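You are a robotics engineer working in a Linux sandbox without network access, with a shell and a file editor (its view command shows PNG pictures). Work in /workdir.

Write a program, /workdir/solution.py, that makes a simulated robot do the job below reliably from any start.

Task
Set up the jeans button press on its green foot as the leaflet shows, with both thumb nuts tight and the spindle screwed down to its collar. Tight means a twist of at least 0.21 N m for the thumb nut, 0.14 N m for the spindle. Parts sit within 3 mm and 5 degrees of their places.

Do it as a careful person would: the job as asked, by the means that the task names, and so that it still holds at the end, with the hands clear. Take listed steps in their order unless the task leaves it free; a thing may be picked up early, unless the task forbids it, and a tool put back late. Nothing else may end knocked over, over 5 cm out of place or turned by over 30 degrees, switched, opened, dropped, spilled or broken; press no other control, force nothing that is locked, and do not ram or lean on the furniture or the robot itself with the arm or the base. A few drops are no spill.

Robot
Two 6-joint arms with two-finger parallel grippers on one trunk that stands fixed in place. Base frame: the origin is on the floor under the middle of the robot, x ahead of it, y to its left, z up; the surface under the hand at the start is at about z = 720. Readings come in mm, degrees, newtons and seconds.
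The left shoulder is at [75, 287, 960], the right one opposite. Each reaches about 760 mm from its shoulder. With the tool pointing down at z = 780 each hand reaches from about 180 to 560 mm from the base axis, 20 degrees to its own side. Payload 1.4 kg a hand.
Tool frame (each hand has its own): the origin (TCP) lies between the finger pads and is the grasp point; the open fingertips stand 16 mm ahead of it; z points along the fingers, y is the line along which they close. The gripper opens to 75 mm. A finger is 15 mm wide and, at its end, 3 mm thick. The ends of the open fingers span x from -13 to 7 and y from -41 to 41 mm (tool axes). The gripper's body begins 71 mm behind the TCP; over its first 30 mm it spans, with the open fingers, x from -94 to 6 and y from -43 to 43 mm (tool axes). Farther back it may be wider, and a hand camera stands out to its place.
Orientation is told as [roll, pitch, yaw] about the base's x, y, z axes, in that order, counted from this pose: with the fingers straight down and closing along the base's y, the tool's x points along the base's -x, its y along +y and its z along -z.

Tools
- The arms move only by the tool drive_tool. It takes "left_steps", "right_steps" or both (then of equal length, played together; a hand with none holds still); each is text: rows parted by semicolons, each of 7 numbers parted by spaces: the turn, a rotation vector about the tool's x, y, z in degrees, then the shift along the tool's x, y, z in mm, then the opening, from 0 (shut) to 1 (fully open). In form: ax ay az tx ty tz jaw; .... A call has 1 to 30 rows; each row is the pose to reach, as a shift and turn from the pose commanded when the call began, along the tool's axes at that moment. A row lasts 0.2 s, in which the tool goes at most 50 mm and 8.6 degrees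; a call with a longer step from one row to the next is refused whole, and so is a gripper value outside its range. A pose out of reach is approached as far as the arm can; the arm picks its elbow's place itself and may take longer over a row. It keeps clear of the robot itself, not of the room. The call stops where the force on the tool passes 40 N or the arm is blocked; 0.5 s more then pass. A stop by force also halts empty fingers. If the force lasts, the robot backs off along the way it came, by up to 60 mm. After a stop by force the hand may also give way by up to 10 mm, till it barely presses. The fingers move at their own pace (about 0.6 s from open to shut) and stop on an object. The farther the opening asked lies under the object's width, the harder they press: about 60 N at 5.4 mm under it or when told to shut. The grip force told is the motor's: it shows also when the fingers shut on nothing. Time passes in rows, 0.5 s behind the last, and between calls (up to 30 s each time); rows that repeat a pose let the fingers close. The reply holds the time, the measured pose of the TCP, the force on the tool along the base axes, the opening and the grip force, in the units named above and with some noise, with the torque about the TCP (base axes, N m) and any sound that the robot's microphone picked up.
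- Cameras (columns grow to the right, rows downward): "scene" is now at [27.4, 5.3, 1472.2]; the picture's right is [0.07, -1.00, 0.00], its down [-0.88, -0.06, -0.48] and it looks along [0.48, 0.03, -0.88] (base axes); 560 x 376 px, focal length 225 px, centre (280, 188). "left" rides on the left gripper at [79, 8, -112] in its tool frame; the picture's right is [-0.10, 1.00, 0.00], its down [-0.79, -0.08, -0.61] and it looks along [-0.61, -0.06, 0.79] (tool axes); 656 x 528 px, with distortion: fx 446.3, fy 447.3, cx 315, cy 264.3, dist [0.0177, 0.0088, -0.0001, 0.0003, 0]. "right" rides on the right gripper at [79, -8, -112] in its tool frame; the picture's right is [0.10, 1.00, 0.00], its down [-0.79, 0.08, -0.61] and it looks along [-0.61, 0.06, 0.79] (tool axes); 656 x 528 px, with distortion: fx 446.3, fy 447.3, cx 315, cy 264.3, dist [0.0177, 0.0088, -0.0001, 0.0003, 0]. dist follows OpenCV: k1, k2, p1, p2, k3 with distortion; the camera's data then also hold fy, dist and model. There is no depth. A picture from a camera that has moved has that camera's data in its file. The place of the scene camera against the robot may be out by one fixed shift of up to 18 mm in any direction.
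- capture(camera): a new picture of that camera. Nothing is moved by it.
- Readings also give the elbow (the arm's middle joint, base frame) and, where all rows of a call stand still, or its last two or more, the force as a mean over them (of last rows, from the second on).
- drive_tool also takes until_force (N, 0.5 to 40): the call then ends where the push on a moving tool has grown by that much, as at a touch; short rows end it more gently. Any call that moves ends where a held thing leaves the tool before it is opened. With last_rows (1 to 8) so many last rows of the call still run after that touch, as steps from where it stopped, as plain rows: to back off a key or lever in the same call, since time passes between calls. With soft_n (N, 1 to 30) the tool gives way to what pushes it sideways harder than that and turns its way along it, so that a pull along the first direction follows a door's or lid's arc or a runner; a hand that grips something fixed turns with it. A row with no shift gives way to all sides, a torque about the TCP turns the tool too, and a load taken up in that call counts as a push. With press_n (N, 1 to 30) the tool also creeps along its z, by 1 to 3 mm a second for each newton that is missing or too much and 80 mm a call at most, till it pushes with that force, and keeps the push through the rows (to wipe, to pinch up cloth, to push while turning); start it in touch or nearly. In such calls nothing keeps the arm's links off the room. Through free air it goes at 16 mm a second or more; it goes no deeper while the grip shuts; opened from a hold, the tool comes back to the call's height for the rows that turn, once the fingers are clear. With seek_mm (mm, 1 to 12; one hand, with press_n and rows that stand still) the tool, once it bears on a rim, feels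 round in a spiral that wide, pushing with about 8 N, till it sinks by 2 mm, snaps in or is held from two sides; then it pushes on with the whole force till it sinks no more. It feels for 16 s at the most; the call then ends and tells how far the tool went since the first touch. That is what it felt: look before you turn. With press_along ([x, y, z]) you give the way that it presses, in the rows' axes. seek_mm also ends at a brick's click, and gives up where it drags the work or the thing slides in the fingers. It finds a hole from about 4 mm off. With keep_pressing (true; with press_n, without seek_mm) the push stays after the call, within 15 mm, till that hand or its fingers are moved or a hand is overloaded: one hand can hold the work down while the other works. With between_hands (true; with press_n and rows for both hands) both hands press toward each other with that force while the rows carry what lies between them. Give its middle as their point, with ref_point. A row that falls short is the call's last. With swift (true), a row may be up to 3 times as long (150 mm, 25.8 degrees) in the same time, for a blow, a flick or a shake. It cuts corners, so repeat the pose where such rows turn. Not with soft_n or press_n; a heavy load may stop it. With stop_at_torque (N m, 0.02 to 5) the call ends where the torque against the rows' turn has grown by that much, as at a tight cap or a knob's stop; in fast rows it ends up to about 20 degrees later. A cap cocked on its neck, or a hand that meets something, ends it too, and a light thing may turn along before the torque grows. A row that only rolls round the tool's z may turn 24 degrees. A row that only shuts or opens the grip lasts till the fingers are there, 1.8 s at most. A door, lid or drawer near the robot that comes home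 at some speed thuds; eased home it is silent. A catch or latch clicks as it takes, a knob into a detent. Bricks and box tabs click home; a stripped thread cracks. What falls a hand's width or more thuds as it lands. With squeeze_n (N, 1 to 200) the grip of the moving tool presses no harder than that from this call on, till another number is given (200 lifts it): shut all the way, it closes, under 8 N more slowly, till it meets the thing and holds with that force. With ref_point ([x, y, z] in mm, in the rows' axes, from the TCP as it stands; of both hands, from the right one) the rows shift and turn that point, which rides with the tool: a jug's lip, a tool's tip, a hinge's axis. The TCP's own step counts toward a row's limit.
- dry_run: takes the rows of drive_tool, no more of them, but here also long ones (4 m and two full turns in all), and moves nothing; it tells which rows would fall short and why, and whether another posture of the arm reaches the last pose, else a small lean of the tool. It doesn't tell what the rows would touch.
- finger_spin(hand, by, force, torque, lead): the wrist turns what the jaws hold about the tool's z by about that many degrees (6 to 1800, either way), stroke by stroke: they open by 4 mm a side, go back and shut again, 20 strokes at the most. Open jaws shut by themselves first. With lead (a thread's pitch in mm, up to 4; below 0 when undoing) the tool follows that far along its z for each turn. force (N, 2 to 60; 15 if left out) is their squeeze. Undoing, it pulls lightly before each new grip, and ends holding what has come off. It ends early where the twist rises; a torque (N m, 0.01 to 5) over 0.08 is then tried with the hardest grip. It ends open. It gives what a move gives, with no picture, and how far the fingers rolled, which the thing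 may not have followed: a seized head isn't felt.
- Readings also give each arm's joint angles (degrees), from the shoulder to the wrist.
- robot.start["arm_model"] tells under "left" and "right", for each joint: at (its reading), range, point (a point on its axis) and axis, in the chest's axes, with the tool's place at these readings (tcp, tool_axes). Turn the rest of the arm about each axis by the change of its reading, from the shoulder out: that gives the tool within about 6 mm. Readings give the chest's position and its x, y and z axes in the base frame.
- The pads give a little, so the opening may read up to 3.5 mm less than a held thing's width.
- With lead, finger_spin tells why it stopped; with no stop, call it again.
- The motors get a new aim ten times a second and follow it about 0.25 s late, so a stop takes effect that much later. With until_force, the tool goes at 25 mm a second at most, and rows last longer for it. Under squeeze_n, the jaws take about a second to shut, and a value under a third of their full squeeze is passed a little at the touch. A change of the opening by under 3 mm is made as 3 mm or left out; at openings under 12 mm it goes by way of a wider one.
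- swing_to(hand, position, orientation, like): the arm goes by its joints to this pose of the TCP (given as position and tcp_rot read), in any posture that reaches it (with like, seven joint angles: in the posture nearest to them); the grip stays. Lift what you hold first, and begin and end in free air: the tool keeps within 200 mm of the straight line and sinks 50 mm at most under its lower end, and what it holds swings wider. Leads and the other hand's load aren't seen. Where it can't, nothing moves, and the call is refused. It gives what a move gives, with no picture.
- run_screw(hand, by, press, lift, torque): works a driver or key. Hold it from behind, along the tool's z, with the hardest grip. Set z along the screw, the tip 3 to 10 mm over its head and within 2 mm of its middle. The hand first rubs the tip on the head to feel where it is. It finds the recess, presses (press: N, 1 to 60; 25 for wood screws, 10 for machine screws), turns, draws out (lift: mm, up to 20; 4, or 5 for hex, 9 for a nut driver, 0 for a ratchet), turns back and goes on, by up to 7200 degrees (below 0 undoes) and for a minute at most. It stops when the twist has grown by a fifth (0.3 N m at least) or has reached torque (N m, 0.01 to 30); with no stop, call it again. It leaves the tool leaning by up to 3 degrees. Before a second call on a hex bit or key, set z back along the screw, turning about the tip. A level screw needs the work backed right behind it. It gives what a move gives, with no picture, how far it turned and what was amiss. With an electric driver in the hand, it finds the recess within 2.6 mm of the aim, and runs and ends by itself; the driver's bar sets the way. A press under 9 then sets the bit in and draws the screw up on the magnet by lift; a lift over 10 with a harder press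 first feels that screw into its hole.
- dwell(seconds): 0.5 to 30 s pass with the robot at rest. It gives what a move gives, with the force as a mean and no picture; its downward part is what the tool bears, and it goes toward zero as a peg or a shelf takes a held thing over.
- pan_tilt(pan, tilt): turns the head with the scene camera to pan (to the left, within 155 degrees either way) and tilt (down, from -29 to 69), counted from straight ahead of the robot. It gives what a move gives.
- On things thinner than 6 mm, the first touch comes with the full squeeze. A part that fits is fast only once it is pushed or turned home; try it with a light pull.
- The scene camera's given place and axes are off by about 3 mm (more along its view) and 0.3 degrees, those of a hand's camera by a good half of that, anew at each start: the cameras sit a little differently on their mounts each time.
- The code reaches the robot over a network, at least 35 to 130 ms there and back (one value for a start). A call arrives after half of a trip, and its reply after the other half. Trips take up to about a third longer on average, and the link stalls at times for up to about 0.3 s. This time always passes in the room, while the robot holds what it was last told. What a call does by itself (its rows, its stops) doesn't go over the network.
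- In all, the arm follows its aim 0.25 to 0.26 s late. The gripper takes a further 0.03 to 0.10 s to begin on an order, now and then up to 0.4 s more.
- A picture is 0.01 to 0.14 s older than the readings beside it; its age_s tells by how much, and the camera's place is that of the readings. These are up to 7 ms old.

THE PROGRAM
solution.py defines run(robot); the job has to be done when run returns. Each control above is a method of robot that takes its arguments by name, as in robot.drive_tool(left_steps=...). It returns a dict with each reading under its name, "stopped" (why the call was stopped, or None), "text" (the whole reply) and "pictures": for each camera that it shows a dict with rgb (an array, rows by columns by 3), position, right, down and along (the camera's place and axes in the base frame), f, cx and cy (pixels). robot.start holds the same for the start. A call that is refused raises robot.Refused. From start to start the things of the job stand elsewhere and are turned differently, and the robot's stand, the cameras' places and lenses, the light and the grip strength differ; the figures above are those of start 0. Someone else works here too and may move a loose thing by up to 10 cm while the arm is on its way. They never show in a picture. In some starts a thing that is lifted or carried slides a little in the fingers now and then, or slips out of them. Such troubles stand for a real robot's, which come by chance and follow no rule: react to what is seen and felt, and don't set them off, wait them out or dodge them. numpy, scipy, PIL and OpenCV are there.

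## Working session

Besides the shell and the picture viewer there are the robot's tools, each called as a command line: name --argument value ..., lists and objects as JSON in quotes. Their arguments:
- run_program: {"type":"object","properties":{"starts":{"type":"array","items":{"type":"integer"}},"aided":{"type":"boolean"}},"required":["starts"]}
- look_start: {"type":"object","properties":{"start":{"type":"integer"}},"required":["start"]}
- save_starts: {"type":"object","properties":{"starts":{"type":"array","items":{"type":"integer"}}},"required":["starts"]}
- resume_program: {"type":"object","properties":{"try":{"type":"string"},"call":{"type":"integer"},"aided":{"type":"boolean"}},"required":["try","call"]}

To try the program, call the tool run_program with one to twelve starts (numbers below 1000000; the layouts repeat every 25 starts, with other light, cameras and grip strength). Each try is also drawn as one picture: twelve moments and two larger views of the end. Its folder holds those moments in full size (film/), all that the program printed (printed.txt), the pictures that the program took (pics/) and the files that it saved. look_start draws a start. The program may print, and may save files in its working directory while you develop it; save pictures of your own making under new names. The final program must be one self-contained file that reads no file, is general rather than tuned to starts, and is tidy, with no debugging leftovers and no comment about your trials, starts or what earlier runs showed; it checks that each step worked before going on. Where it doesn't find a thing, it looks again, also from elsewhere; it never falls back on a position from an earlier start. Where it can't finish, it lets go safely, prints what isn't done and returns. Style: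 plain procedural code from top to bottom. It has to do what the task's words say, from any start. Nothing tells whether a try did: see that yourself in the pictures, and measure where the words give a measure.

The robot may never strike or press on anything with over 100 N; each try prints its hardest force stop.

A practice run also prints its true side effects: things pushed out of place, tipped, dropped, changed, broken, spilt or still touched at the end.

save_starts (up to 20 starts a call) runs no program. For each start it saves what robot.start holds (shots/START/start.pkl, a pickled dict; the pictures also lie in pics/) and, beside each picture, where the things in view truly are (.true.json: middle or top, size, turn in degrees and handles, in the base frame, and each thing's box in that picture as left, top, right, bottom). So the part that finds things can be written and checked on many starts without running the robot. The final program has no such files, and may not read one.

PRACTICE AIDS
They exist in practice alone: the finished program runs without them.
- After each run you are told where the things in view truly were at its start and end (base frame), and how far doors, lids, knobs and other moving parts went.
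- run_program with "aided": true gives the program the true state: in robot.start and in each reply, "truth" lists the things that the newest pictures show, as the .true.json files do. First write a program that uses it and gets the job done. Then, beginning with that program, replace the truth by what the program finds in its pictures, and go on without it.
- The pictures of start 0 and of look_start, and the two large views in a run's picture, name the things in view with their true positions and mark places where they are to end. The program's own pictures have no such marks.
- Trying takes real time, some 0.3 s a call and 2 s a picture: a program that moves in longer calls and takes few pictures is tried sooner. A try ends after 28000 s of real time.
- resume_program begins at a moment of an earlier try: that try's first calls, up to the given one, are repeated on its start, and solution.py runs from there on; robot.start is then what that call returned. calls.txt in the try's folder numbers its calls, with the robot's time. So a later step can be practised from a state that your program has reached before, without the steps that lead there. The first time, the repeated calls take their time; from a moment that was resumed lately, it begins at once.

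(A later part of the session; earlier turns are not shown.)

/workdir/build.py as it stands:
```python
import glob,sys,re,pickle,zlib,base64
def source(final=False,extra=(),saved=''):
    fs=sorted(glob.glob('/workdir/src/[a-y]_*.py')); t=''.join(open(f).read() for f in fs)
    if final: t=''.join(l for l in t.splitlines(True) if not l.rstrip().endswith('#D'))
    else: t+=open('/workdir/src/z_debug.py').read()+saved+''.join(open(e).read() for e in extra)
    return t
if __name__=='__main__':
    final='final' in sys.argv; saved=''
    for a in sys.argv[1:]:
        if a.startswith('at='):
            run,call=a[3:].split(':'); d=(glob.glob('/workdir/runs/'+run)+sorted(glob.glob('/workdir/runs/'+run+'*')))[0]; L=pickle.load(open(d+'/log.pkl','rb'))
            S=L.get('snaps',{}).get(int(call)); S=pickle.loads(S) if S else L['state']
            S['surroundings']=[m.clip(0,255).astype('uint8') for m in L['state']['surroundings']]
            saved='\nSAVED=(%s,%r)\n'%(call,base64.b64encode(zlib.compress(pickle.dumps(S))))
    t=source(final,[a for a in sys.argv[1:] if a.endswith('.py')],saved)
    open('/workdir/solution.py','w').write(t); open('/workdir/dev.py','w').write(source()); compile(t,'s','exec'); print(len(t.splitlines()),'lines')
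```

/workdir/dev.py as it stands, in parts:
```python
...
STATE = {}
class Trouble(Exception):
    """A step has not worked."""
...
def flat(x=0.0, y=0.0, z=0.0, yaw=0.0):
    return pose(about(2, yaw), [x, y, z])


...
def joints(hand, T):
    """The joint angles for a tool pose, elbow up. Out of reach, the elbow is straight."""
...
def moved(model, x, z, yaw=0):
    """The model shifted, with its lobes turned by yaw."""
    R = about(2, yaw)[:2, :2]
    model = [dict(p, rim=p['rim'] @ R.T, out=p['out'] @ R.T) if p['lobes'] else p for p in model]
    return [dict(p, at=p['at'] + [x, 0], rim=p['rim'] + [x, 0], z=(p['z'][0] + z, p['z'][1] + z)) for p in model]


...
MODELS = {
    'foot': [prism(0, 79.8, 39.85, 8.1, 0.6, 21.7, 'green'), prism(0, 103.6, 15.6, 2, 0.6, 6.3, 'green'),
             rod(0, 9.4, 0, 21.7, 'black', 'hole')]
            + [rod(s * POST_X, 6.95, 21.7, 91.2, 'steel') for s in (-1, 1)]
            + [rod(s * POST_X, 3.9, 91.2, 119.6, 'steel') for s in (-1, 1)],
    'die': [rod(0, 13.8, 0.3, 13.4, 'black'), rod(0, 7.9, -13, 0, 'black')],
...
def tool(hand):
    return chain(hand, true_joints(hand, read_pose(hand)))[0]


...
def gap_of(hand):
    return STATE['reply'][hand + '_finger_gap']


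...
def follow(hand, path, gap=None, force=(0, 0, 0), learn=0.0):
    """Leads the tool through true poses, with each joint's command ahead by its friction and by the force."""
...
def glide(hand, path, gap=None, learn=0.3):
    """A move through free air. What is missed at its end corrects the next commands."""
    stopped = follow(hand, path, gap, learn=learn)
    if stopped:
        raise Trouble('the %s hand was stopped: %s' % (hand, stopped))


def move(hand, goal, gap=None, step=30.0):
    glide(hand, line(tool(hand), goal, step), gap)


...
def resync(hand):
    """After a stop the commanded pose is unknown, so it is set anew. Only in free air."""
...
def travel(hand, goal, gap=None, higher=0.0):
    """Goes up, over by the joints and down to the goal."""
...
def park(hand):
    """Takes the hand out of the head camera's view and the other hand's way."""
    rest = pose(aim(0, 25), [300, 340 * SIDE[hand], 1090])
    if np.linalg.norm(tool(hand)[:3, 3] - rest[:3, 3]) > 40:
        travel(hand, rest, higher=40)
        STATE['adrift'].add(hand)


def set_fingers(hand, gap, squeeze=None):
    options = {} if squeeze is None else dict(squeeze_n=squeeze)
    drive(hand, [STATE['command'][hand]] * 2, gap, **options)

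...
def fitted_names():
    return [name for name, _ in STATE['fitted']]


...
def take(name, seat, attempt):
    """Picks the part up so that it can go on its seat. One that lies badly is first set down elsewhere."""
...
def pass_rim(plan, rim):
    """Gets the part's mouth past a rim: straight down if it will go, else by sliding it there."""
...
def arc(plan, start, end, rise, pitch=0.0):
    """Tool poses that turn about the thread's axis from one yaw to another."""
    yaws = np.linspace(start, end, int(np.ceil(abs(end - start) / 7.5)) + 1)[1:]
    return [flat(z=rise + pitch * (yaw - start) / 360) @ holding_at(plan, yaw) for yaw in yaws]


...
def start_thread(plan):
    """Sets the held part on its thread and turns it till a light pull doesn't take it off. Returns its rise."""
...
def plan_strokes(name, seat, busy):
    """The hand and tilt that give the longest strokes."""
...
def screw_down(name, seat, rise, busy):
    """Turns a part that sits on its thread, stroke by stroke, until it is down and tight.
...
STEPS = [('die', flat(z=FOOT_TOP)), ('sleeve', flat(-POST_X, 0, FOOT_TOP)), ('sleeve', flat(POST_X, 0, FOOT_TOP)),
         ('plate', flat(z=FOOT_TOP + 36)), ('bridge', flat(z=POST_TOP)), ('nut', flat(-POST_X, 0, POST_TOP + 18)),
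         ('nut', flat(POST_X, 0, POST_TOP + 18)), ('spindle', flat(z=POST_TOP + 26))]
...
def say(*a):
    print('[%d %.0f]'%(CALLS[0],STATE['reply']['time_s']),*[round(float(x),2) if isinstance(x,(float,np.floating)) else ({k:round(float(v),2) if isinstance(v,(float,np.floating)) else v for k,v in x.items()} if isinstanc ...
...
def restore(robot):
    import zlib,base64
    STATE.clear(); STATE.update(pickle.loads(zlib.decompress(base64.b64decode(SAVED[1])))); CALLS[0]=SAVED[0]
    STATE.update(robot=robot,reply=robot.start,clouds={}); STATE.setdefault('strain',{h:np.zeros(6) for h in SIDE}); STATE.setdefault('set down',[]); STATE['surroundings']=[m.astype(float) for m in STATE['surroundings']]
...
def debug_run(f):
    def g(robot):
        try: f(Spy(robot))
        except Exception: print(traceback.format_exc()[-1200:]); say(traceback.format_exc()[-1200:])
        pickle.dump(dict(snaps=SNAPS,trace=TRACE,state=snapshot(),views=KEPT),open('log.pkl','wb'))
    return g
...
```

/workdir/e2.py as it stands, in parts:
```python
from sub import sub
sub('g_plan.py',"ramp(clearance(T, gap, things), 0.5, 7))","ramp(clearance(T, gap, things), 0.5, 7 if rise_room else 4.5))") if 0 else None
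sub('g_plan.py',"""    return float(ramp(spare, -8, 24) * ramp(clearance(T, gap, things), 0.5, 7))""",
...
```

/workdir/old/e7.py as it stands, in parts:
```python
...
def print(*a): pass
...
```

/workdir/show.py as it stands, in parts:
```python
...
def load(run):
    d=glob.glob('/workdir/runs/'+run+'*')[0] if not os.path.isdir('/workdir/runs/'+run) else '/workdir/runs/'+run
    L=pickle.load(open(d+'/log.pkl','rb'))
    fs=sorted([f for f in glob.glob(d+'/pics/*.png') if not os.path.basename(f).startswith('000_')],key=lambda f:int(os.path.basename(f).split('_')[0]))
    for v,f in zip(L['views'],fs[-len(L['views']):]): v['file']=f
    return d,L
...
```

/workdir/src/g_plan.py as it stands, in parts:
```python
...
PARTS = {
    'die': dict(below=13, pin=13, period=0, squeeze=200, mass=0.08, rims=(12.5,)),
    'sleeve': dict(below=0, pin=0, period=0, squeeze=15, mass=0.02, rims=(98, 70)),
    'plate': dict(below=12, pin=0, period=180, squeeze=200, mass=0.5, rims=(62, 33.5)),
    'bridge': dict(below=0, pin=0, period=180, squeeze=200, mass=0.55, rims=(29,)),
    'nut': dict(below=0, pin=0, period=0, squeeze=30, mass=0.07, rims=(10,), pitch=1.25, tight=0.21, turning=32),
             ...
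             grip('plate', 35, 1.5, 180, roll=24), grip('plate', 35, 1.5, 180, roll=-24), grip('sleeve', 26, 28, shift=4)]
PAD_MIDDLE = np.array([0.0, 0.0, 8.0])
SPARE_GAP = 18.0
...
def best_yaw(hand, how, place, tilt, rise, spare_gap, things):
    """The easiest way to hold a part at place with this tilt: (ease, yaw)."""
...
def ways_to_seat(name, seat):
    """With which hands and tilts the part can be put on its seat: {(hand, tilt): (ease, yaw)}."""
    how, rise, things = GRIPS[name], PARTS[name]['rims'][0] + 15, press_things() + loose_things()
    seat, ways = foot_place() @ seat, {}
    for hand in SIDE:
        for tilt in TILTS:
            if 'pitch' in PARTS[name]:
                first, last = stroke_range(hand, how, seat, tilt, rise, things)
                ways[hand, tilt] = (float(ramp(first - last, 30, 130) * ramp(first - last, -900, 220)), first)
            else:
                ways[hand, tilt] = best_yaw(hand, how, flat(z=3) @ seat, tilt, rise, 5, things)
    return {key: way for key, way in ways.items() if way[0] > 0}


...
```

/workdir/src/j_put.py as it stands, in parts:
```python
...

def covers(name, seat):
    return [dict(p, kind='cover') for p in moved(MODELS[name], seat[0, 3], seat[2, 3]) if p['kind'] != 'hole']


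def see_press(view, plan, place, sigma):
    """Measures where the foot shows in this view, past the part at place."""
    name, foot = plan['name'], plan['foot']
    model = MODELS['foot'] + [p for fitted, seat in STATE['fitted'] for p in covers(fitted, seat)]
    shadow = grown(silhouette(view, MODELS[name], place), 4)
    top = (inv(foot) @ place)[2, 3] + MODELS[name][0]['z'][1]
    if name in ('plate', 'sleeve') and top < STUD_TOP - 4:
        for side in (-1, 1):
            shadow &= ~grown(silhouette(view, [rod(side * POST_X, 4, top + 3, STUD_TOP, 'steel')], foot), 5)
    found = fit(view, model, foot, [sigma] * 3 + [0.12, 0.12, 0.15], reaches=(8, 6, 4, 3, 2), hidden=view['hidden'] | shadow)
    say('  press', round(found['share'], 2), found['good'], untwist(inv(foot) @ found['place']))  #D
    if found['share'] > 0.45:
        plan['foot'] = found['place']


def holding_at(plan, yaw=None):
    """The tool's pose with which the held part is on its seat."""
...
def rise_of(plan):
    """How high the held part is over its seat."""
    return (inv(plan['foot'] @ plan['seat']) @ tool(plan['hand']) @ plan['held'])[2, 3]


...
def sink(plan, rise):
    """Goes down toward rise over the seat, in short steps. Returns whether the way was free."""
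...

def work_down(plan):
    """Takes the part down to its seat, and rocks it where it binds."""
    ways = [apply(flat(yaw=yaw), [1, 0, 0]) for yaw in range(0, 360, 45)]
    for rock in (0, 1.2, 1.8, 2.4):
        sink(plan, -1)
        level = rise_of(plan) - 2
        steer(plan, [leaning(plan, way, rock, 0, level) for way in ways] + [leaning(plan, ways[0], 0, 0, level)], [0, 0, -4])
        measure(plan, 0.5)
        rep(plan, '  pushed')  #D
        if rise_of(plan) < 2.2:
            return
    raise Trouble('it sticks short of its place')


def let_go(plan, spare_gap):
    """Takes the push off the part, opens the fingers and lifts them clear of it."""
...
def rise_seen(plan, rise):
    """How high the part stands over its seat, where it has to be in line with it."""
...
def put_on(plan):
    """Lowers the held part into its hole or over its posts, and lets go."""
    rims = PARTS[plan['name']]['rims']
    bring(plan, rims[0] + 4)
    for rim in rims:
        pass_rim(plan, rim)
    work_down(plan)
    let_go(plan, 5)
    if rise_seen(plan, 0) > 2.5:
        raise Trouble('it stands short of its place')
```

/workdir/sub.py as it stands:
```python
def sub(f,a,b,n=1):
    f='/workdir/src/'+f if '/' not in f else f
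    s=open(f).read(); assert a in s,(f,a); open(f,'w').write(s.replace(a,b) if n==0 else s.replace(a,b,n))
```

resume_program --try "031_start3" --call 75 --aided true

```text
start 3: the program ran to its end; ended at 371 s after 154 calls; force stops 0; side effects: none; picture: runs/036_start3/film.png
truly, at the start (base frame, mm): cup die middle [541.0, -169.0, 756.0], turned -78.0 degrees; punch plate middle [575.0, 249.0, 743.0], turned -82.0 degrees; bridge middle [446.0, 279.0, 733.0], turned -40.0 degrees; spring sleeve middle [432.0, 173.0, 738.0], turned -99.0 degrees; thumb nut middle [626.0, 65.0, 728.0], turned 127.0 degrees; thumb nut middle [450.0, 87.0, 728.0], turned -9.0 degrees; spindle middle [559.0, -253.0, 765.0], turned -78.0 degrees; plate rest middle [575.0, 249.0, 731.0], turned -82.0 degrees; die block middle [550.0, -213.0, 738.0], turned -78.0 degrees
truly, at the end (base frame, mm): cup die middle [517.0, 50.0, 742.0], turned -88.0 degrees; punch plate middle [575.0, 249.0, 743.0], turned -82.0 degrees; bridge middle [446.0, 279.0, 733.0], turned -40.0 degrees; spring sleeve middle [683.0, 282.0, 738.0], turned 0.0 degrees; spring sleeve middle [432.0, 173.0, 738.0], turned -99.0 degrees; thumb nut middle [626.0, 65.0, 728.0], turned 127.0 degrees; thumb nut middle [450.0, 87.0, 728.0], turned -9.0 degrees; plate rest middle [575.0, 249.0, 731.0], turned -82.0 degrees; leaflet middle [861.0, 10.0, 853.0], turned -85.0 degrees
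True [-1.  0.  0.] -0.1
True [-1.  0.  0.] -1.2
True [-1.  0.  0.] 0.3
True [-1.  0.  0.] 0.0
True [-1.  0.  0.] -0.4
True [-1.  0.  0.] -0.4
True [-1.  0.  0.] -0.3
True [-1.  0.  0.] -0.2
True [-1.  0.  0.] 0.3
True [-1.  0.  0.] 0.3
True [-1.  0.  0.] 0.1
True [-1.  0.  0.] 0.2
```

```bash
cd /workdir
tail -25 runs/036_start3/debug.txt | cut -c1-190
cat > x12.py <<'E'
def run(robot):
    restore(robot); STATE['plan']=None
    say(fitted_names())
    name,seat=STEPS[7]
    plan=take(name,seat,0)
    rise=start_thread(plan)
    screw_down(name,seat,rise,plan['hand'])
run=debug_run(run)
E
python3 build.py x12.py at=028_start0:414
```

```text
[199 329]    slide rise 6.73 xy [-6.2  3.1] lag [ 0.2 -0.3  0.4  2.3  1.6  0.2] T -0.06 F -1.3 gap 26.7 55.8
[200 332]    slide rise 0.22 xy [-3.7  0.7] lag [0.  0.6 0.5 1.8 1.1 0.4] T -0.04 F 1.6 gap 26.7 56.2
[204 338]   in hand die 0.9 75 [-0.   0.4 -0.   0.1 -0.  -0. ] y 0.1
[204 338]   press 0.76 356 [-0.9 -0.3 -1.3  0.1  0.1 -0.1]
[206 341]     down 1 [-0.1  1.3  1.2] 0.23
[208 342]   in hand die 0.82 68 [-0.  -0.3  0.1  0.   0.1 -0. ] y 0.2
[208 342]   press 0.85 361 [ 0.2  0.2 -0.   0.   0.  -0.1]
[208 342]    lined [ 0.3 -0.9 -1.  -0.  -0.  -0.1]
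[211 346]   blocked rise 12.03 xy [0.6 0.1] lag [-0.   1.2  0.4 -1.7 -0.9 -0.6] T 0.02 F 4.2 gap 26.7 55.4
[211 346]   ways [0.  0.  9.6 0.  0.  0.  0.  0. ]
[213 350]     down 1 [-2.2 -0.7 -4.6] 0.56
[215 351]   in hand die 0.87 71 [ 0.1 -0.2  0.1 -0.  -0.1  0. ] y 0.1
[215 351]   press 0.88 343 [ 0.2 -0.3  0.9  0.  -0.  -0. ]
[215 351]    lined [ 2.8  1.1  5.4 -0.  -0.1  0.1]
[216 353]     down 0 [1.1 0.2 2.1] 0.32
[217 355]    slide rise 11.68 xy [-0.8 -0.7] lag [ 0.2  1.3  1.1 -0.2 -0.4  0.3] T 0.04 F 5.0 gap 26.7 56.2
[218 357]    slide rise 7.87 xy [-7.   2.7] lag [ 0.6 -0.1  1.1  2.5  0.9 -0.4] T 0.09 F -0.2 gap 26.7 55.6
[219 359]    slide rise 6.13 xy [-5.7  2.4] lag [ 0.4 -0.2  0.1  2.5  1.5  0.3] T -0.08 F -3.1 gap 26.7 56.2
[220 362]    slide rise -0.19 xy [-4.   0.1] lag [-0.   1.2 -0.7  2.7  1.3  0.1] T -0.08 F 2.3 gap 26.7 56.5
[221 363]   sunk rise 0.68 xy [-1.9 -0.5] lag [-0.2  0.4 -0.8 -1.6  0.3 -0.6] T -0.02 F 0.5 gap 26.7 55.5
[224 366]   in hand die 0.63 54 [-0.  -0.2  0.1  0.2  0.1  0. ] y 0.1
[224 366]   press 0.84 302 [-0.   0.7 -1.8  0.1 -0.  -0. ]
[224 366]   pushed rise 1.5 xy [-1.9 -0.1] lag [-0.2  1.8  0.3 -0.2  0.6 -0.4] T -0.06 F 4.3 gap 27.1 56.8
[229 371]   press 0.53 213 [ 0.  -1.3  0.9  0.  -0.  -0. ]
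[229 371]   seen die 0.87 87 [ 0.4  0.2  2.3 -1.3 -0.1  0. ] TRUE [([517.0, 50.0, 742.0], -88.0, 0)]
1703 lines
```

resume_program --try "028_start0" --call 414 --aided true

```text
start 0: the program ran to its end; ended at 716 s after 121 calls; force stops 0; side effects: press spindle is still touched; picture: runs/037_start0/film.png
truly, at the start (base frame, mm): cup die middle [437.0, -98.0, 756.0], turned -97.0 degrees; punch plate middle [431.0, 342.0, 743.0], turned -79.0 degrees; bridge middle [257.0, 10.0, 733.0], turned 108.0 degrees; spring sleeve middle [541.0, 149.0, 738.0], turned 28.0 degrees; spring sleeve middle [396.0, 216.0, 738.0], turned -64.0 degrees; thumb nut middle [375.0, -266.0, 728.0], turned -21.0 degrees; thumb nut middle [299.0, -253.0, 728.0], turned 111.0 degrees; spindle middle [426.0, -183.0, 765.0], turned -97.0 degrees; die block middle [431.0, -143.0, 738.0], turned -97.0 degrees; scrap tray middle [417.0, -425.0, 737.0], turned -90.0 degrees; plate rest middle [431.0, 342.0, 731.0], turned -79.0 degrees
truly, at the end (base frame, mm): cup die middle [417.0, 50.0, 742.0], turned -30.0 degrees; punch plate middle [416.0, 50.0, 779.0], turned 90.0 degrees; bridge middle [417.0, 50.0, 825.0], turned 90.0 degrees; spring sleeve middle [417.0, 102.0, 760.0], turned -82.0 degrees; thumb nut middle [375.0, -266.0, 728.0], turned -21.0 degrees; thumb nut middle [299.0, -253.0, 728.0], turned 111.0 degrees; spindle middle [417.0, 50.0, 843.0], turned -70.0 degrees; die block middle [430.0, -143.0, 738.0], turned -97.0 degrees; plate rest middle [430.0, 341.0, 731.0], turned -79.0 degrees; leaflet middle [752.0, 8.0, 853.0], turned -85.0 degrees; scrap tray middle [417.0, -425.0, 737.0], turned -90.0 degrees; clamp nut middle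 [407.0, -650.0, 869.0], turned -90.0 degrees; grader lid middle [407.0, -650.0, 844.0], turned -90.0 degrees; red sieve middle [407.0, -650.0, 822.0], turned -90.0 degrees; cracked sieve middle [407.0, -650.0, 801.0], turned -90.0 degrees
Traceback (most recent call last):
  File "solution.py", line 1689, in g
    try: f(Spy(robot))
         ~^^^^^^^^^^^^
  File "solution.py", line 1702, in run
    screw_down(name,seat,rise,plan['hand'])
    ~~~~~~~~~~^^^^^^^^^^^^^^^^^^^^^^^^^^^^^
  File "solution.py", line 1572, in screw_down
    wrench = turn_through(plan, a, b, max(rise - advance * (first - a) / (first - last), 0))
  File "solution.py", line 1508, in turn_through
    steer(plan, arc(plan, start, end, rise, PARTS[plan['name']]['pitch']), [0, 0, -push])
    ~~~~~^^^^^^^^^^^^^^^^^^^^^^^^^^^^^^^^^^^^^^^^^^^^^^^^^^^^^^^^^^^^^^^^^^^^^^^^^^^^^^^^
  File "solution.py", line 1358, in steer
    raise Trouble(stopped or 'it has slipped out of the fingers')
<run_path>.Trouble: stopped in row 18 (left hand): the held thing left the tool; the commanded pose is now the measured one
```

```bash
cd /workdir && cut -c1-200 runs/037_start0/debug.txt | head -70; python3 show.py 037_start0 435 440 447 452 470 530
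```

```text
[414 521] ['die', 'sleeve', 'sleeve', 'plate', 'bridge']
[416 526] survey nut 0.93 [ 286. -249.] nut 0.92 [ 365. -261.] full b 0.89 [ 419. -137.] plate  0.74 [423. 345.]
[416 526] plan {'ease': 0.8, 'name': 'spindle', 'hand': 'right', 'tilt': 30, 'yaw': 24.0, 'seat_yaw': 115.74}
[420 532]   near 0.89 [(np.float64(0.93), 273), (np.float64(0.93), 273)] [ 418.7 -138.3  718.7] [ 1.7 -0.4 -1.3  0.1 -0.2  0.4]
[420 532]   near 0.91 [(np.float64(0.84), 81), (np.float64(0.84), 81)] [ 414.8 -177.9  767.7] [-0.1  0.1 -0.1  0.  -0.   0. ]
[423 536]   near 0.89 [(np.float64(0.8), 221), (np.float64(0.8), 221)] [ 419.  -138.9  718.3] [ 0.7  0.2 -0.5 -0.1  0.   0.3]
[423 536]   near 0.93 [(np.float64(0.7), 99), (np.float64(0.7), 99)] [ 415.3 -178.6  767.1] [-0.1  0.2 -0.2 -0.   0.   0. ]
[427 543]     down 2 [-0.7 -0.2  0.7] 0.3
[428 544]   gripped 42.7 60.0 [ 1.3 -0.2  0.2  0.   0.4  0.2]
[431 548]   in hand spindle 0.81 161 [ 0.2 -0.8  0.3 -0.2 -0.2 -0.3] y 0.4
[434 553]   in hand spindle 0.78 153 [-0.9  1.5 -7.4  1.7  1.  -0.1] y 0.4
[434 553]   press 0.59 20 [ 0.8 -0.8  0.4  0.   0.  -0. ]
[436 557]     down 1 [ 0.2 -1.  -1. ] 0.63
[438 558]   in hand spindle 0.83 165 [ 0.2 -0.3  0.2 -0.8 -0.5  0.1] y 0.4
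[438 558]   press 0.76 37 [ 1.4  0.5  1.4 -0.  -0.   0. ]
[438 558]    lined [-1.2  3.4  2.2  0.2  0.   0.4]
[439 560]     down 0 [0.1 0.3 0.2] 0.31
[441 561]   in hand spindle 0.86 171 [ 0.1 -0.2  0.1 -0.2 -0.1 -0. ] y 0.4
[441 561]   press 0.86 37 [ 0.4  0.2  0.4 -0.  -0.   0. ]
[441 561]    lined [-0.6  0.4  0.   0.1  0.1 -0.1]
[444 565]   blocked rise 40.78 xy [ 0.5 -0.7] lag [-0.1 -0.7  0.5 -1.3  0.9  0.4] T 0.0 F 2.3 gap 42.5 59.5
[445 570] turned rise 29.62 xy [-1.4 -2. ] lag [ 0.4  1.1 -1.7  1.7 -0.2 -0.2] T 0.04 F -3.3 gap 42.5 59.1
[446 571] pulled rise 41.03 xy [ 0.2 -0.1] lag [ 0.3  0.2 -0.6  0.3 -0.9 -0.2] T 0.03 F -0.8 gap 42.5 59.5
[448 572]   in hand spindle 0.79 157 [ 0.1 -0.1  0.1 -0.1 -0.1 -0. ] y 0.4
[448 572]   press 0.64 34 [-0.8 -0.2 -0.2  0.  -0.1  0.1]
[452 581]     down 1 [ 0.2  0.1 -1.1] 0.26
[454 582]   in hand spindle 0.86 171 [-0.1  0.1 -0.1  0.1  0.1 -0. ] y 0.4
[454 582]   press 0.69 29 [-0.1 -1.5 -0.5  0.1  0.  -0.1]
[454 582]    lined [ 1.9  0.2  1.8 -0.  -0.  -0.1]
[456 586]     down 1 [-0.3 -0.5 -4.5] 0.29
[458 587]   in hand spindle 0.85 169 [-0.  0. -0.  0.  0.  0.] y 0.4
[458 587]   press 0.73 33 [-0.3 -0.  -0.1 -0.   0.  -0. ]
[458 587]    lined [ 0.2 -0.1  4.2  0.  -0.  -0.1]
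[460 589]   blocked rise 41.21 xy [-0.7 -0.8] lag [-0.1 -0.9  0.4 -1.3  0.7  0.4] T 0.01 F 2.0 gap 42.5 59.7
[461 594] turned rise 30.76 xy [-2.7 -1.4] lag [ 0.3  1.2 -1.7  1.8 -0.6 -0.6] T 0.08 F -4.2 gap 42.5 59.6
[462 595] pulled rise 39.23 xy [-1.8 -1.2] lag [ 0.3  0.2 -1.3  0.5 -1.1 -0.2] T 0.04 F -3.7 gap 42.5 59.3
[464 596]   in hand spindle 0.8 160 [ 0.1 -0.2  0.1 -0.1 -0.  -0.1] y 0.4
[464 596]   press 0.74 40 [-0.4  0.8 -0.3 -0.1 -0.   0. ]
[468 606]     down 1 [ 0.5  1.1 -0.6] 0.23
[470 607]   in hand spindle 0.86 170 [-0.1  0.1 -0.1  0.1  0.1 -0. ] y 0.4
[470 607]   press 0.74 31 [ 0.4 -0.9  0.2  0.   0.  -0. ]
[470 607]    lined [ 0.5 -0.4  1.4 -0.   0.  -0. ]
[472 609]   blocked rise 43.62 xy [1.3 1.7] lag [-0.2 -1.1  1.2 -1.   0.8  0.4] T -0.06 F 1.8 gap 42.5 59.4
[473 614] turned rise 42.6 xy [2.  4.3] lag [ 0.2  1.7 -0.3  2.1 -0.2 -0.4] T 0.1 F -1.8 gap 42.5 58.8
[474 615] pulled rise 47.92 xy [1.8 3.5] lag [ 0.1  0.3 -1.6  0.7 -0.8 -0.1] T 0.0 F -3.4 gap 42.5 59.4
[476 616]   in hand spindle 0.83 166 [ 0.  -0.  -0.  -0.1 -0.1  0. ] y 0.4
[476 616]   press 0.74 26 [-0.4  0.4 -0.2 -0.  -0.   0. ]
[480 625]     down 1 [-1.4 -1.6 -3.4] 0.55
[482 626]   in hand spindle 0.88 174 [-0.   0.  -0.   0.1  0.1  0. ] y 0.4
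[482 626]   press 0.7 31 [ 0.5 -0.6  0.4  0.   0.  -0. ]
[482 626]    lined [ 2.1  2.1  3.9  0.  -0.1  0.2]
[484 630]     down 1 [-0.2 -0.1 -0.7] 0.5
[486 631]   in hand spindle 0.86 171 [-0.  0.  0.  0.  0. -0.] y 0.4
[486 631]   press 0.77 33 [-0.1  0.2  0.1 -0.   0.   0. ]
[486 631]    lined [ 0.  -0.   0.9 -0.  -0.   0.3]
[491 637]   blocked rise 26.7 xy [ 0.2 -1.4] lag [-0.  -1.1  0.5 -1.4  0.7  0.4] T -0.01 F 1.2 gap 42.5 59.1
[492 642] turned rise 16.64 xy [-2.7 -0.3] lag [ 0.2  0.8 -0.9  1.3 -0.4 -0.5] T 0.09 F -0.8 gap 42.5 59.5
[493 644] pulled rise 25.71 xy [-1.1 -0.4] lag [ 0.2  0.1 -1.   0.3 -0.9 -0.2] T -0.01 F -1.1 gap 42.5 59.2
[495 645]   in hand spindle 0.78 154 [ 0.1 -0.1  0.1 -0.1 -0.   0. ] y 0.4
[495 645]   press 0.65 35 [-0.2  0.4  0.  -0.  -0.  -0. ]
[499 654]     down 1 [0.6 1.2 2.3] 0.34
[501 655]   in hand spindle 0.86 170 [-0.   0.  -0.   0.1 -0.  -0. ] y 0.4
[501 655]   press 0.76 29 [ 0.2 -0.2  0.1  0.   0.  -0. ]
[501 655]    lined [-0.1 -1.3 -2.3 -0.1  0.  -0.1]
[503 658]     down 1 [ 1.   0.6 -0.7] 0.31
[505 659]   in hand spindle 0.86 170 [-0.  0. -0.  0.  0. -0.] y 0.4
[505 659]   press 0.79 34 [-0.2 -0.1 -0.1  0.   0.  -0. ]
[505 659]    lined [-0.6 -0.9  0.7 -0.   0.  -0.1]
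[514 670]   blocked rise 7.94 xy [ 0.2 -1.9] lag [ 0.   1.   0.8 -1.7 -0.3  0.3] T -0.08 F 6.4 gap 42.5 58.7
[515 675] turned rise 6.62 xy [-1.8 -0.4] lag [-0.1  1.8 -0.2  0.9  0.4 -1.1] T 0.14 F 1.0 gap 42.5 58.9
```

View /workdir/v/a.png

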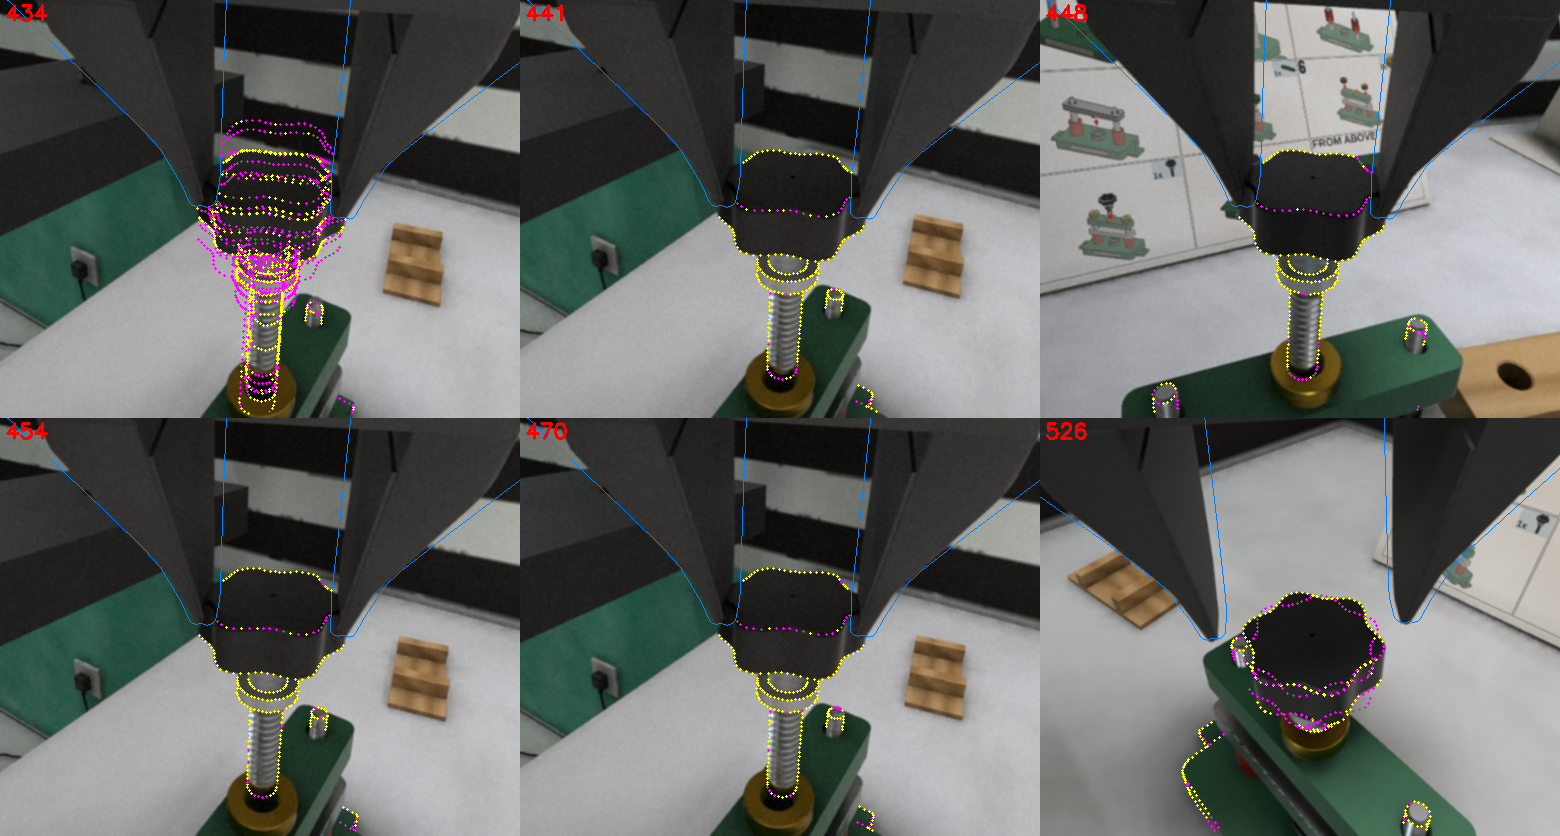

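```bash
cd /workdir && cut -c1-250 runs/037_start0/debug.txt | sed -n '71,100p'; python3 - <<'E'
from dev import *
L=pickle.load(open('runs/037_start0/log.pkl','rb')); STATE.update(L['state'])
for t in L['trace'][-9:]:
    print(t['call'],joints(t['hand'],t['cmd']),joints(t['hand'],t['read']),t['F'],t['T'][2],t['gap'],t['grip'],(t['stopped'] or '')[:60])
E
```

```text
[516 676] pulled rise 7.73 xy [-1.3 -1.2] lag [ 0.1  0.3 -1.5  1.  -0.5 -0.7] T 0.08 F -5.9 gap 42.5 59.3
[518 678]   in hand spindle 0.76 152 [ 0.2 -0.2  0.1 -0.1 -0.2  0.1] y 0.3
[518 678]   press 0.64 42 [-0.7  0.4 -0.1 -0.  -0.1 -0. ]
[521 681] strokes left 15 54.58 -125.42
[526 693]   press 0.74 76 [ 0.1  0.7  0.  -0.  -0.  -0. ]
[526 693]   seen spindle 0.79 87 [-1.2  0.1  8.9 -0.5 -0.6  4.7] TRUE [([417.0, 49.0, 844.0], -145.0, 0)]
[530 702]   twist 0.1 squeeze 8 8.2 gap 48.3 rise 8.91 6.93
[535 716]   STOP stopped in row 18 (left hand): the held thing left the tool; the commanded pose is now the measured one left joints allow a turn about the tool's z of: [80.0, -160.0] | stopped in row 18 (left hand): the held thing left the tool; the
[535 716] Traceback (most recent call last):
  File "solution.py", line 1689, in g
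    try: f(Spy(robot))
         ~^^^^^^^^^^^^
  File "solution.py", line 1702, in run
    screw_down(name,seat,rise,plan['hand'])
    ~~~~~~~~~~^^^^^^^^^^^^^^^^^^^^^^^^^^^^^
  File "solution.py", line 1572, in screw_down
    wrench = turn_through(plan, a, b, max(rise - advance * (first - a) / (first - last), 0))
  File "solution.py", line 1508, in turn_through
    steer(plan, arc(plan, start, end, rise, PARTS[plan['name']]['pitch']), [0, 0, -push])
    ~~~~~^^^^^^^^^^^^^^^^^^^^^^^^^^^^^^^^^^^^^^^^^^^^^^^^^^^^^^^^^^^^^^^^^^^^^^^^^^^^^^^^
  File "solution.py", line 1358, in steer
    raise Trouble(stopped or 'it has slipped out of the fingers')
<run_path>.Trouble: stopped in row 18 (left hand): the held thing left the tool; the commanded pose is now the measured one

527 [-37.   37.   77.   63.6  14.8  86.5] [-36.9  36.4  76.   64.7  14.1  86.5] [1.6, 0.4, 2.4] -0.02 59.8 0.0 
528 [-37.   37.   77.   63.6  14.8  86.5] [-37.   36.4  76.7  63.7  14.3  86.6] [-2.7, 4.0, 0.1] -0.03 48.6 10.3 
529 [-36.   35.7  78.4  59.2 -15.7 -79.6] [-36.   35.1  78.9  58.6 -15.3 -79.1] [-7.9, 3.8, -1.0] 0.06 48.3 8.8 
530 [-35.9  37.   76.2  64.1 -16.2 -95.1] [-36.2  36.4  76.8  63.3 -15.8 -94.3] [2.7, -1.0, -0.1] 0.1 48.3 8.2 
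531 [-35.9  37.   76.2  64.1 -16.2 -95.1] [-36.1  36.4  76.7  63.3 -15.9 -94.5] [-1.0, 0.7, 0.6] 0.08 60.4 0.0 
532 [-36.9  35.7  78.4  59.3  14.3  70.9] [-36.8  34.9  79.2  58.5  13.8  70.3] [-5.2, 4.9, -1.6] -0.04 60.4 0.0 
533 [-37.   37.1  76.2  64.1  14.8  86.5] [-36.7  36.4  77.   63.6  14.2  85.9] [-6.2, 6.5, -0.8] -0.08 60.4 0.1 
534 [-37.   37.1  76.2  64.1  14.8  86.5] [-36.8  36.3  77.   63.2  14.5  86. ] [-0.6, 1.1, 1.2] -0.02 48.3 7.2 
535 [-36.   35.7  78.5  59.1 -15.7 -79.5] [-36.2  31.9  83.9  47.6  -8.9 -37.2] [0.4, -1.2, 1.2] 0.06 43.2 23.2 stopped in row 18 (left hand): the held thing left the tool;
```

```bash
cd /workdir
python3 - <<'E'
from sub import sub
sub('j_put.py','''def work_down(plan):
    """Takes the part down to its seat, and rocks it where it binds."""''','''def work_down(plan, rise):
    """Takes the part down to rise over its seat, and rocks it where it binds."""''')
sub('j_put.py',"""    for rock in (0, 1.2, 1.8, 2.4):
        sink(plan, -1)
""","""    for rock in (0, 1.2, 1.2, 1.8, 1.8, 2.4, 2.4):
        sink(plan, rise - 1)
""")
sub('j_put.py',"if rise_of(plan) < 2.2:","if rise_of(plan) < rise + 2.2:")
sub('j_put.py',"""    work_down(plan)
    let_go(plan, 5)
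    if rise_seen(plan, 0) > 2.5:
        raise Trouble('it stands short of its place')
""","""    work_down(plan, rest)
    let_go(plan, 5)
    if rise_seen(plan, rest) > rest + 3:
        raise Trouble('it stands short of its place')
""")
sub('j_put.py',"""    rims = PARTS[plan['name']]['rims']
    bring""","""    rims, rest = PARTS[plan['name']]['rims'], THREAD if 'pitch' in PARTS[plan['name']] else 0
    bring""")
sub('j_put.py',"""    model = MODELS['foot'] + [p for fitted, seat in STATE['fitted'] for p in covers(fitted, seat)]
""","""    model = MODELS['foot'] + [p for fitted, seat in STATE['fitted'] for p in on_press(fitted, seat, name == 'spindle')]
""")
sub('j_put.py',"""def covers(name, seat):
    return [dict(p, kind='cover') for p in moved(MODELS[name], seat[0, 3], seat[2, 3]) if p['kind'] != 'hole']
""","""def on_press(name, seat, by_bridge):
    \"\"\"A fitted part's prisms. They only hide the foot, unless it is the bridge and its edges are wanted.\"\"\"
    model = moved(MODELS[name], seat[0, 3], seat[2, 3])
    if name == 'bridge' and by_bridge:
        return model[:3]
    return [dict(p, kind='cover') for p in model if p['kind'] != 'hole']
""")
sub('g_plan.py',"PAD_MIDDLE =","THREAD = 8.0   # the height over their seats at which the nuts and the spindle meet their threads\nPAD_MIDDLE =")
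sub('g_plan.py',"""            if 'pitch' in PARTS[name]:
                first, last""","""            if name == 'nut':
                first, last""")
sub('g_plan.py',"""                ways[hand, tilt] = best_yaw(hand, how, flat(z=3) @ seat, tilt, rise, 5, things)
""","""                free = dict(how, period=0) if name == 'spindle' else how
                ways[hand, tilt] = best_yaw(hand, free, flat(z=3) @ seat, tilt, rise, 5, things)
""")
E
cat > x12.py <<'E'
def run(robot):
    restore(robot); STATE['plan']=None
    name,seat=STEPS[7]
    plan=take(name,seat,0)
    put_on(plan); busy=plan['hand']
    plan, part = plan_strokes(name, seat, busy), PARTS[name]
    hand, first, last = plan['hand'], plan['first'], plan['last']
    if hand != busy: park(busy)
    rise=8
    travel(hand, flat(z=rise + 25) @ holding_at(plan), 60)
    rise = rise_seen(plan, rise)
    move(hand, flat(z=rise) @ holding_at(plan), step=8)
    for k in range(16):
        yaw=first
        set_fingers(hand,0,15)
        while gap_of(hand)>45 and yaw>first-50:
            print('corner',gap_of(hand)); set_fingers(hand,58); glide(hand,arc(plan,yaw,yaw-20,rise)); yaw-=20; set_fingers(hand,0,15)
        yaws=np.linspace(yaw,last,2 if rise>2.2 else 16); out=[]
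        for a,b in zip(yaws,yaws[1:]):
            stopped=follow(hand,arc(plan,a,b,max(rise-0.5,0)),force=[0,0,-3*(k<2)])
            out.append('%.2f/%.1f'%(STATE['reply'][hand+'_torque'][2],gap_of(hand)))
            if stopped or STATE['reply'][hand+'_torque'][2]>0.6: break
        follow(hand,[tool(hand)])
        set_fingers(hand,58)
        if stopped: resync(hand)
        glide(hand,arc(plan,b,first,rise))
        rise=rise_seen(plan,rise-1)
        print(k,round(yaw-last),'rise %.1f'%rise,*out,(stopped or '')[:60])
        if b!=last: break
run=debug_run(run)
E
python3 build.py x12.py at=028_start0:414
```

```text
1731 lines
```

resume_program --try "028_start0" --call 414 --aided true

```text
start 0: the program ran to its end; ended at 862 s after 211 calls; force stops 0; side effects: none; picture: runs/038_start0/film.png
truly, at the start (base frame, mm): cup die middle [437.0, -98.0, 756.0], turned -97.0 degrees; punch plate middle [431.0, 342.0, 743.0], turned -79.0 degrees; bridge middle [257.0, 10.0, 733.0], turned 108.0 degrees; spring sleeve middle [541.0, 149.0, 738.0], turned 28.0 degrees; spring sleeve middle [396.0, 216.0, 738.0], turned -64.0 degrees; thumb nut middle [375.0, -266.0, 728.0], turned -21.0 degrees; thumb nut middle [299.0, -253.0, 728.0], turned 111.0 degrees; spindle middle [426.0, -183.0, 765.0], turned -97.0 degrees; die block middle [431.0, -143.0, 738.0], turned -97.0 degrees; scrap tray middle [417.0, -425.0, 737.0], turned -90.0 degrees; plate rest middle [431.0, 342.0, 731.0], turned -79.0 degrees
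truly, at the end (base frame, mm): cup die middle [417.0, 50.0, 742.0], turned -30.0 degrees; punch plate middle [416.0, 50.0, 779.0], turned 90.0 degrees; bridge middle [417.0, 50.0, 825.0], turned 89.0 degrees; spring sleeve middle [417.0, 102.0, 760.0], turned -82.0 degrees; thumb nut middle [375.0, -266.0, 728.0], turned -21.0 degrees; thumb nut middle [299.0, -253.0, 728.0], turned 111.0 degrees; spindle middle [417.0, 50.0, 835.0], turned -81.0 degrees; die block middle [428.0, -143.0, 738.0], turned -97.0 degrees; plate rest middle [430.0, 341.0, 731.0], turned -79.0 degrees; leaflet middle [752.0, 8.0, 853.0], turned -85.0 degrees; scrap tray middle [417.0, -425.0, 737.0], turned -90.0 degrees; clamp nut middle [407.0, -650.0, 869.0], turned -90.0 degrees; grader lid middle [407.0, -650.0, 844.0], turned -90.0 degrees; red sieve middle [407.0, -650.0, 822.0], turned -90.0 degrees; cracked sieve middle [407.0, -650.0, 801.0], turned -90.0 degrees
corner 46.9
corner 45.9
corner 49.5
0 120 rise 8.8 0.11/43.2 
1 180 rise 8.0 0.09/43.0 
2 180 rise 7.6 0.09/43.2 
3 180 rise 6.9 0.12/43.2 
4 180 rise 6.1 0.09/43.2 
5 180 rise 5.2 0.11/43.2 
6 180 rise 4.1 0.07/43.2 
7 180 rise 3.4 0.02/43.2 
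8 180 rise 2.7 0.08/43.2 
9 180 rise 1.2 0.05/43.2 
10 180 rise 0.9 0.11/43.2 0.11/43.2 0.09/43.2 0.09/43.2 0.08/43.2 0.10/43.2 0.09/43.2 0.14/43.2 0.12/43.2 0.10/43.2 0.15/43.2 0.08/43.2 0.10/43.2 0.10/43.2 0.10/43.2 
11 180 rise -0.0 0.12/43.2 0.09/43.2 0.13/43.2 0.08/43.2 0.11/43.2 0.15/43.2 0.13/43.2 0.14/43.2 0.12/43.2 0.13/43.2 0.08/43.2 0.14/43.2 0.07/43.2 0.13/43.2 0.10/43.2 
12 180 rise -0.0 0.08/43.2 0.08/43.2 0.12/43.2 0.09/43.2 0.10/43.2 0.37/43.2 0.83/44.0
```

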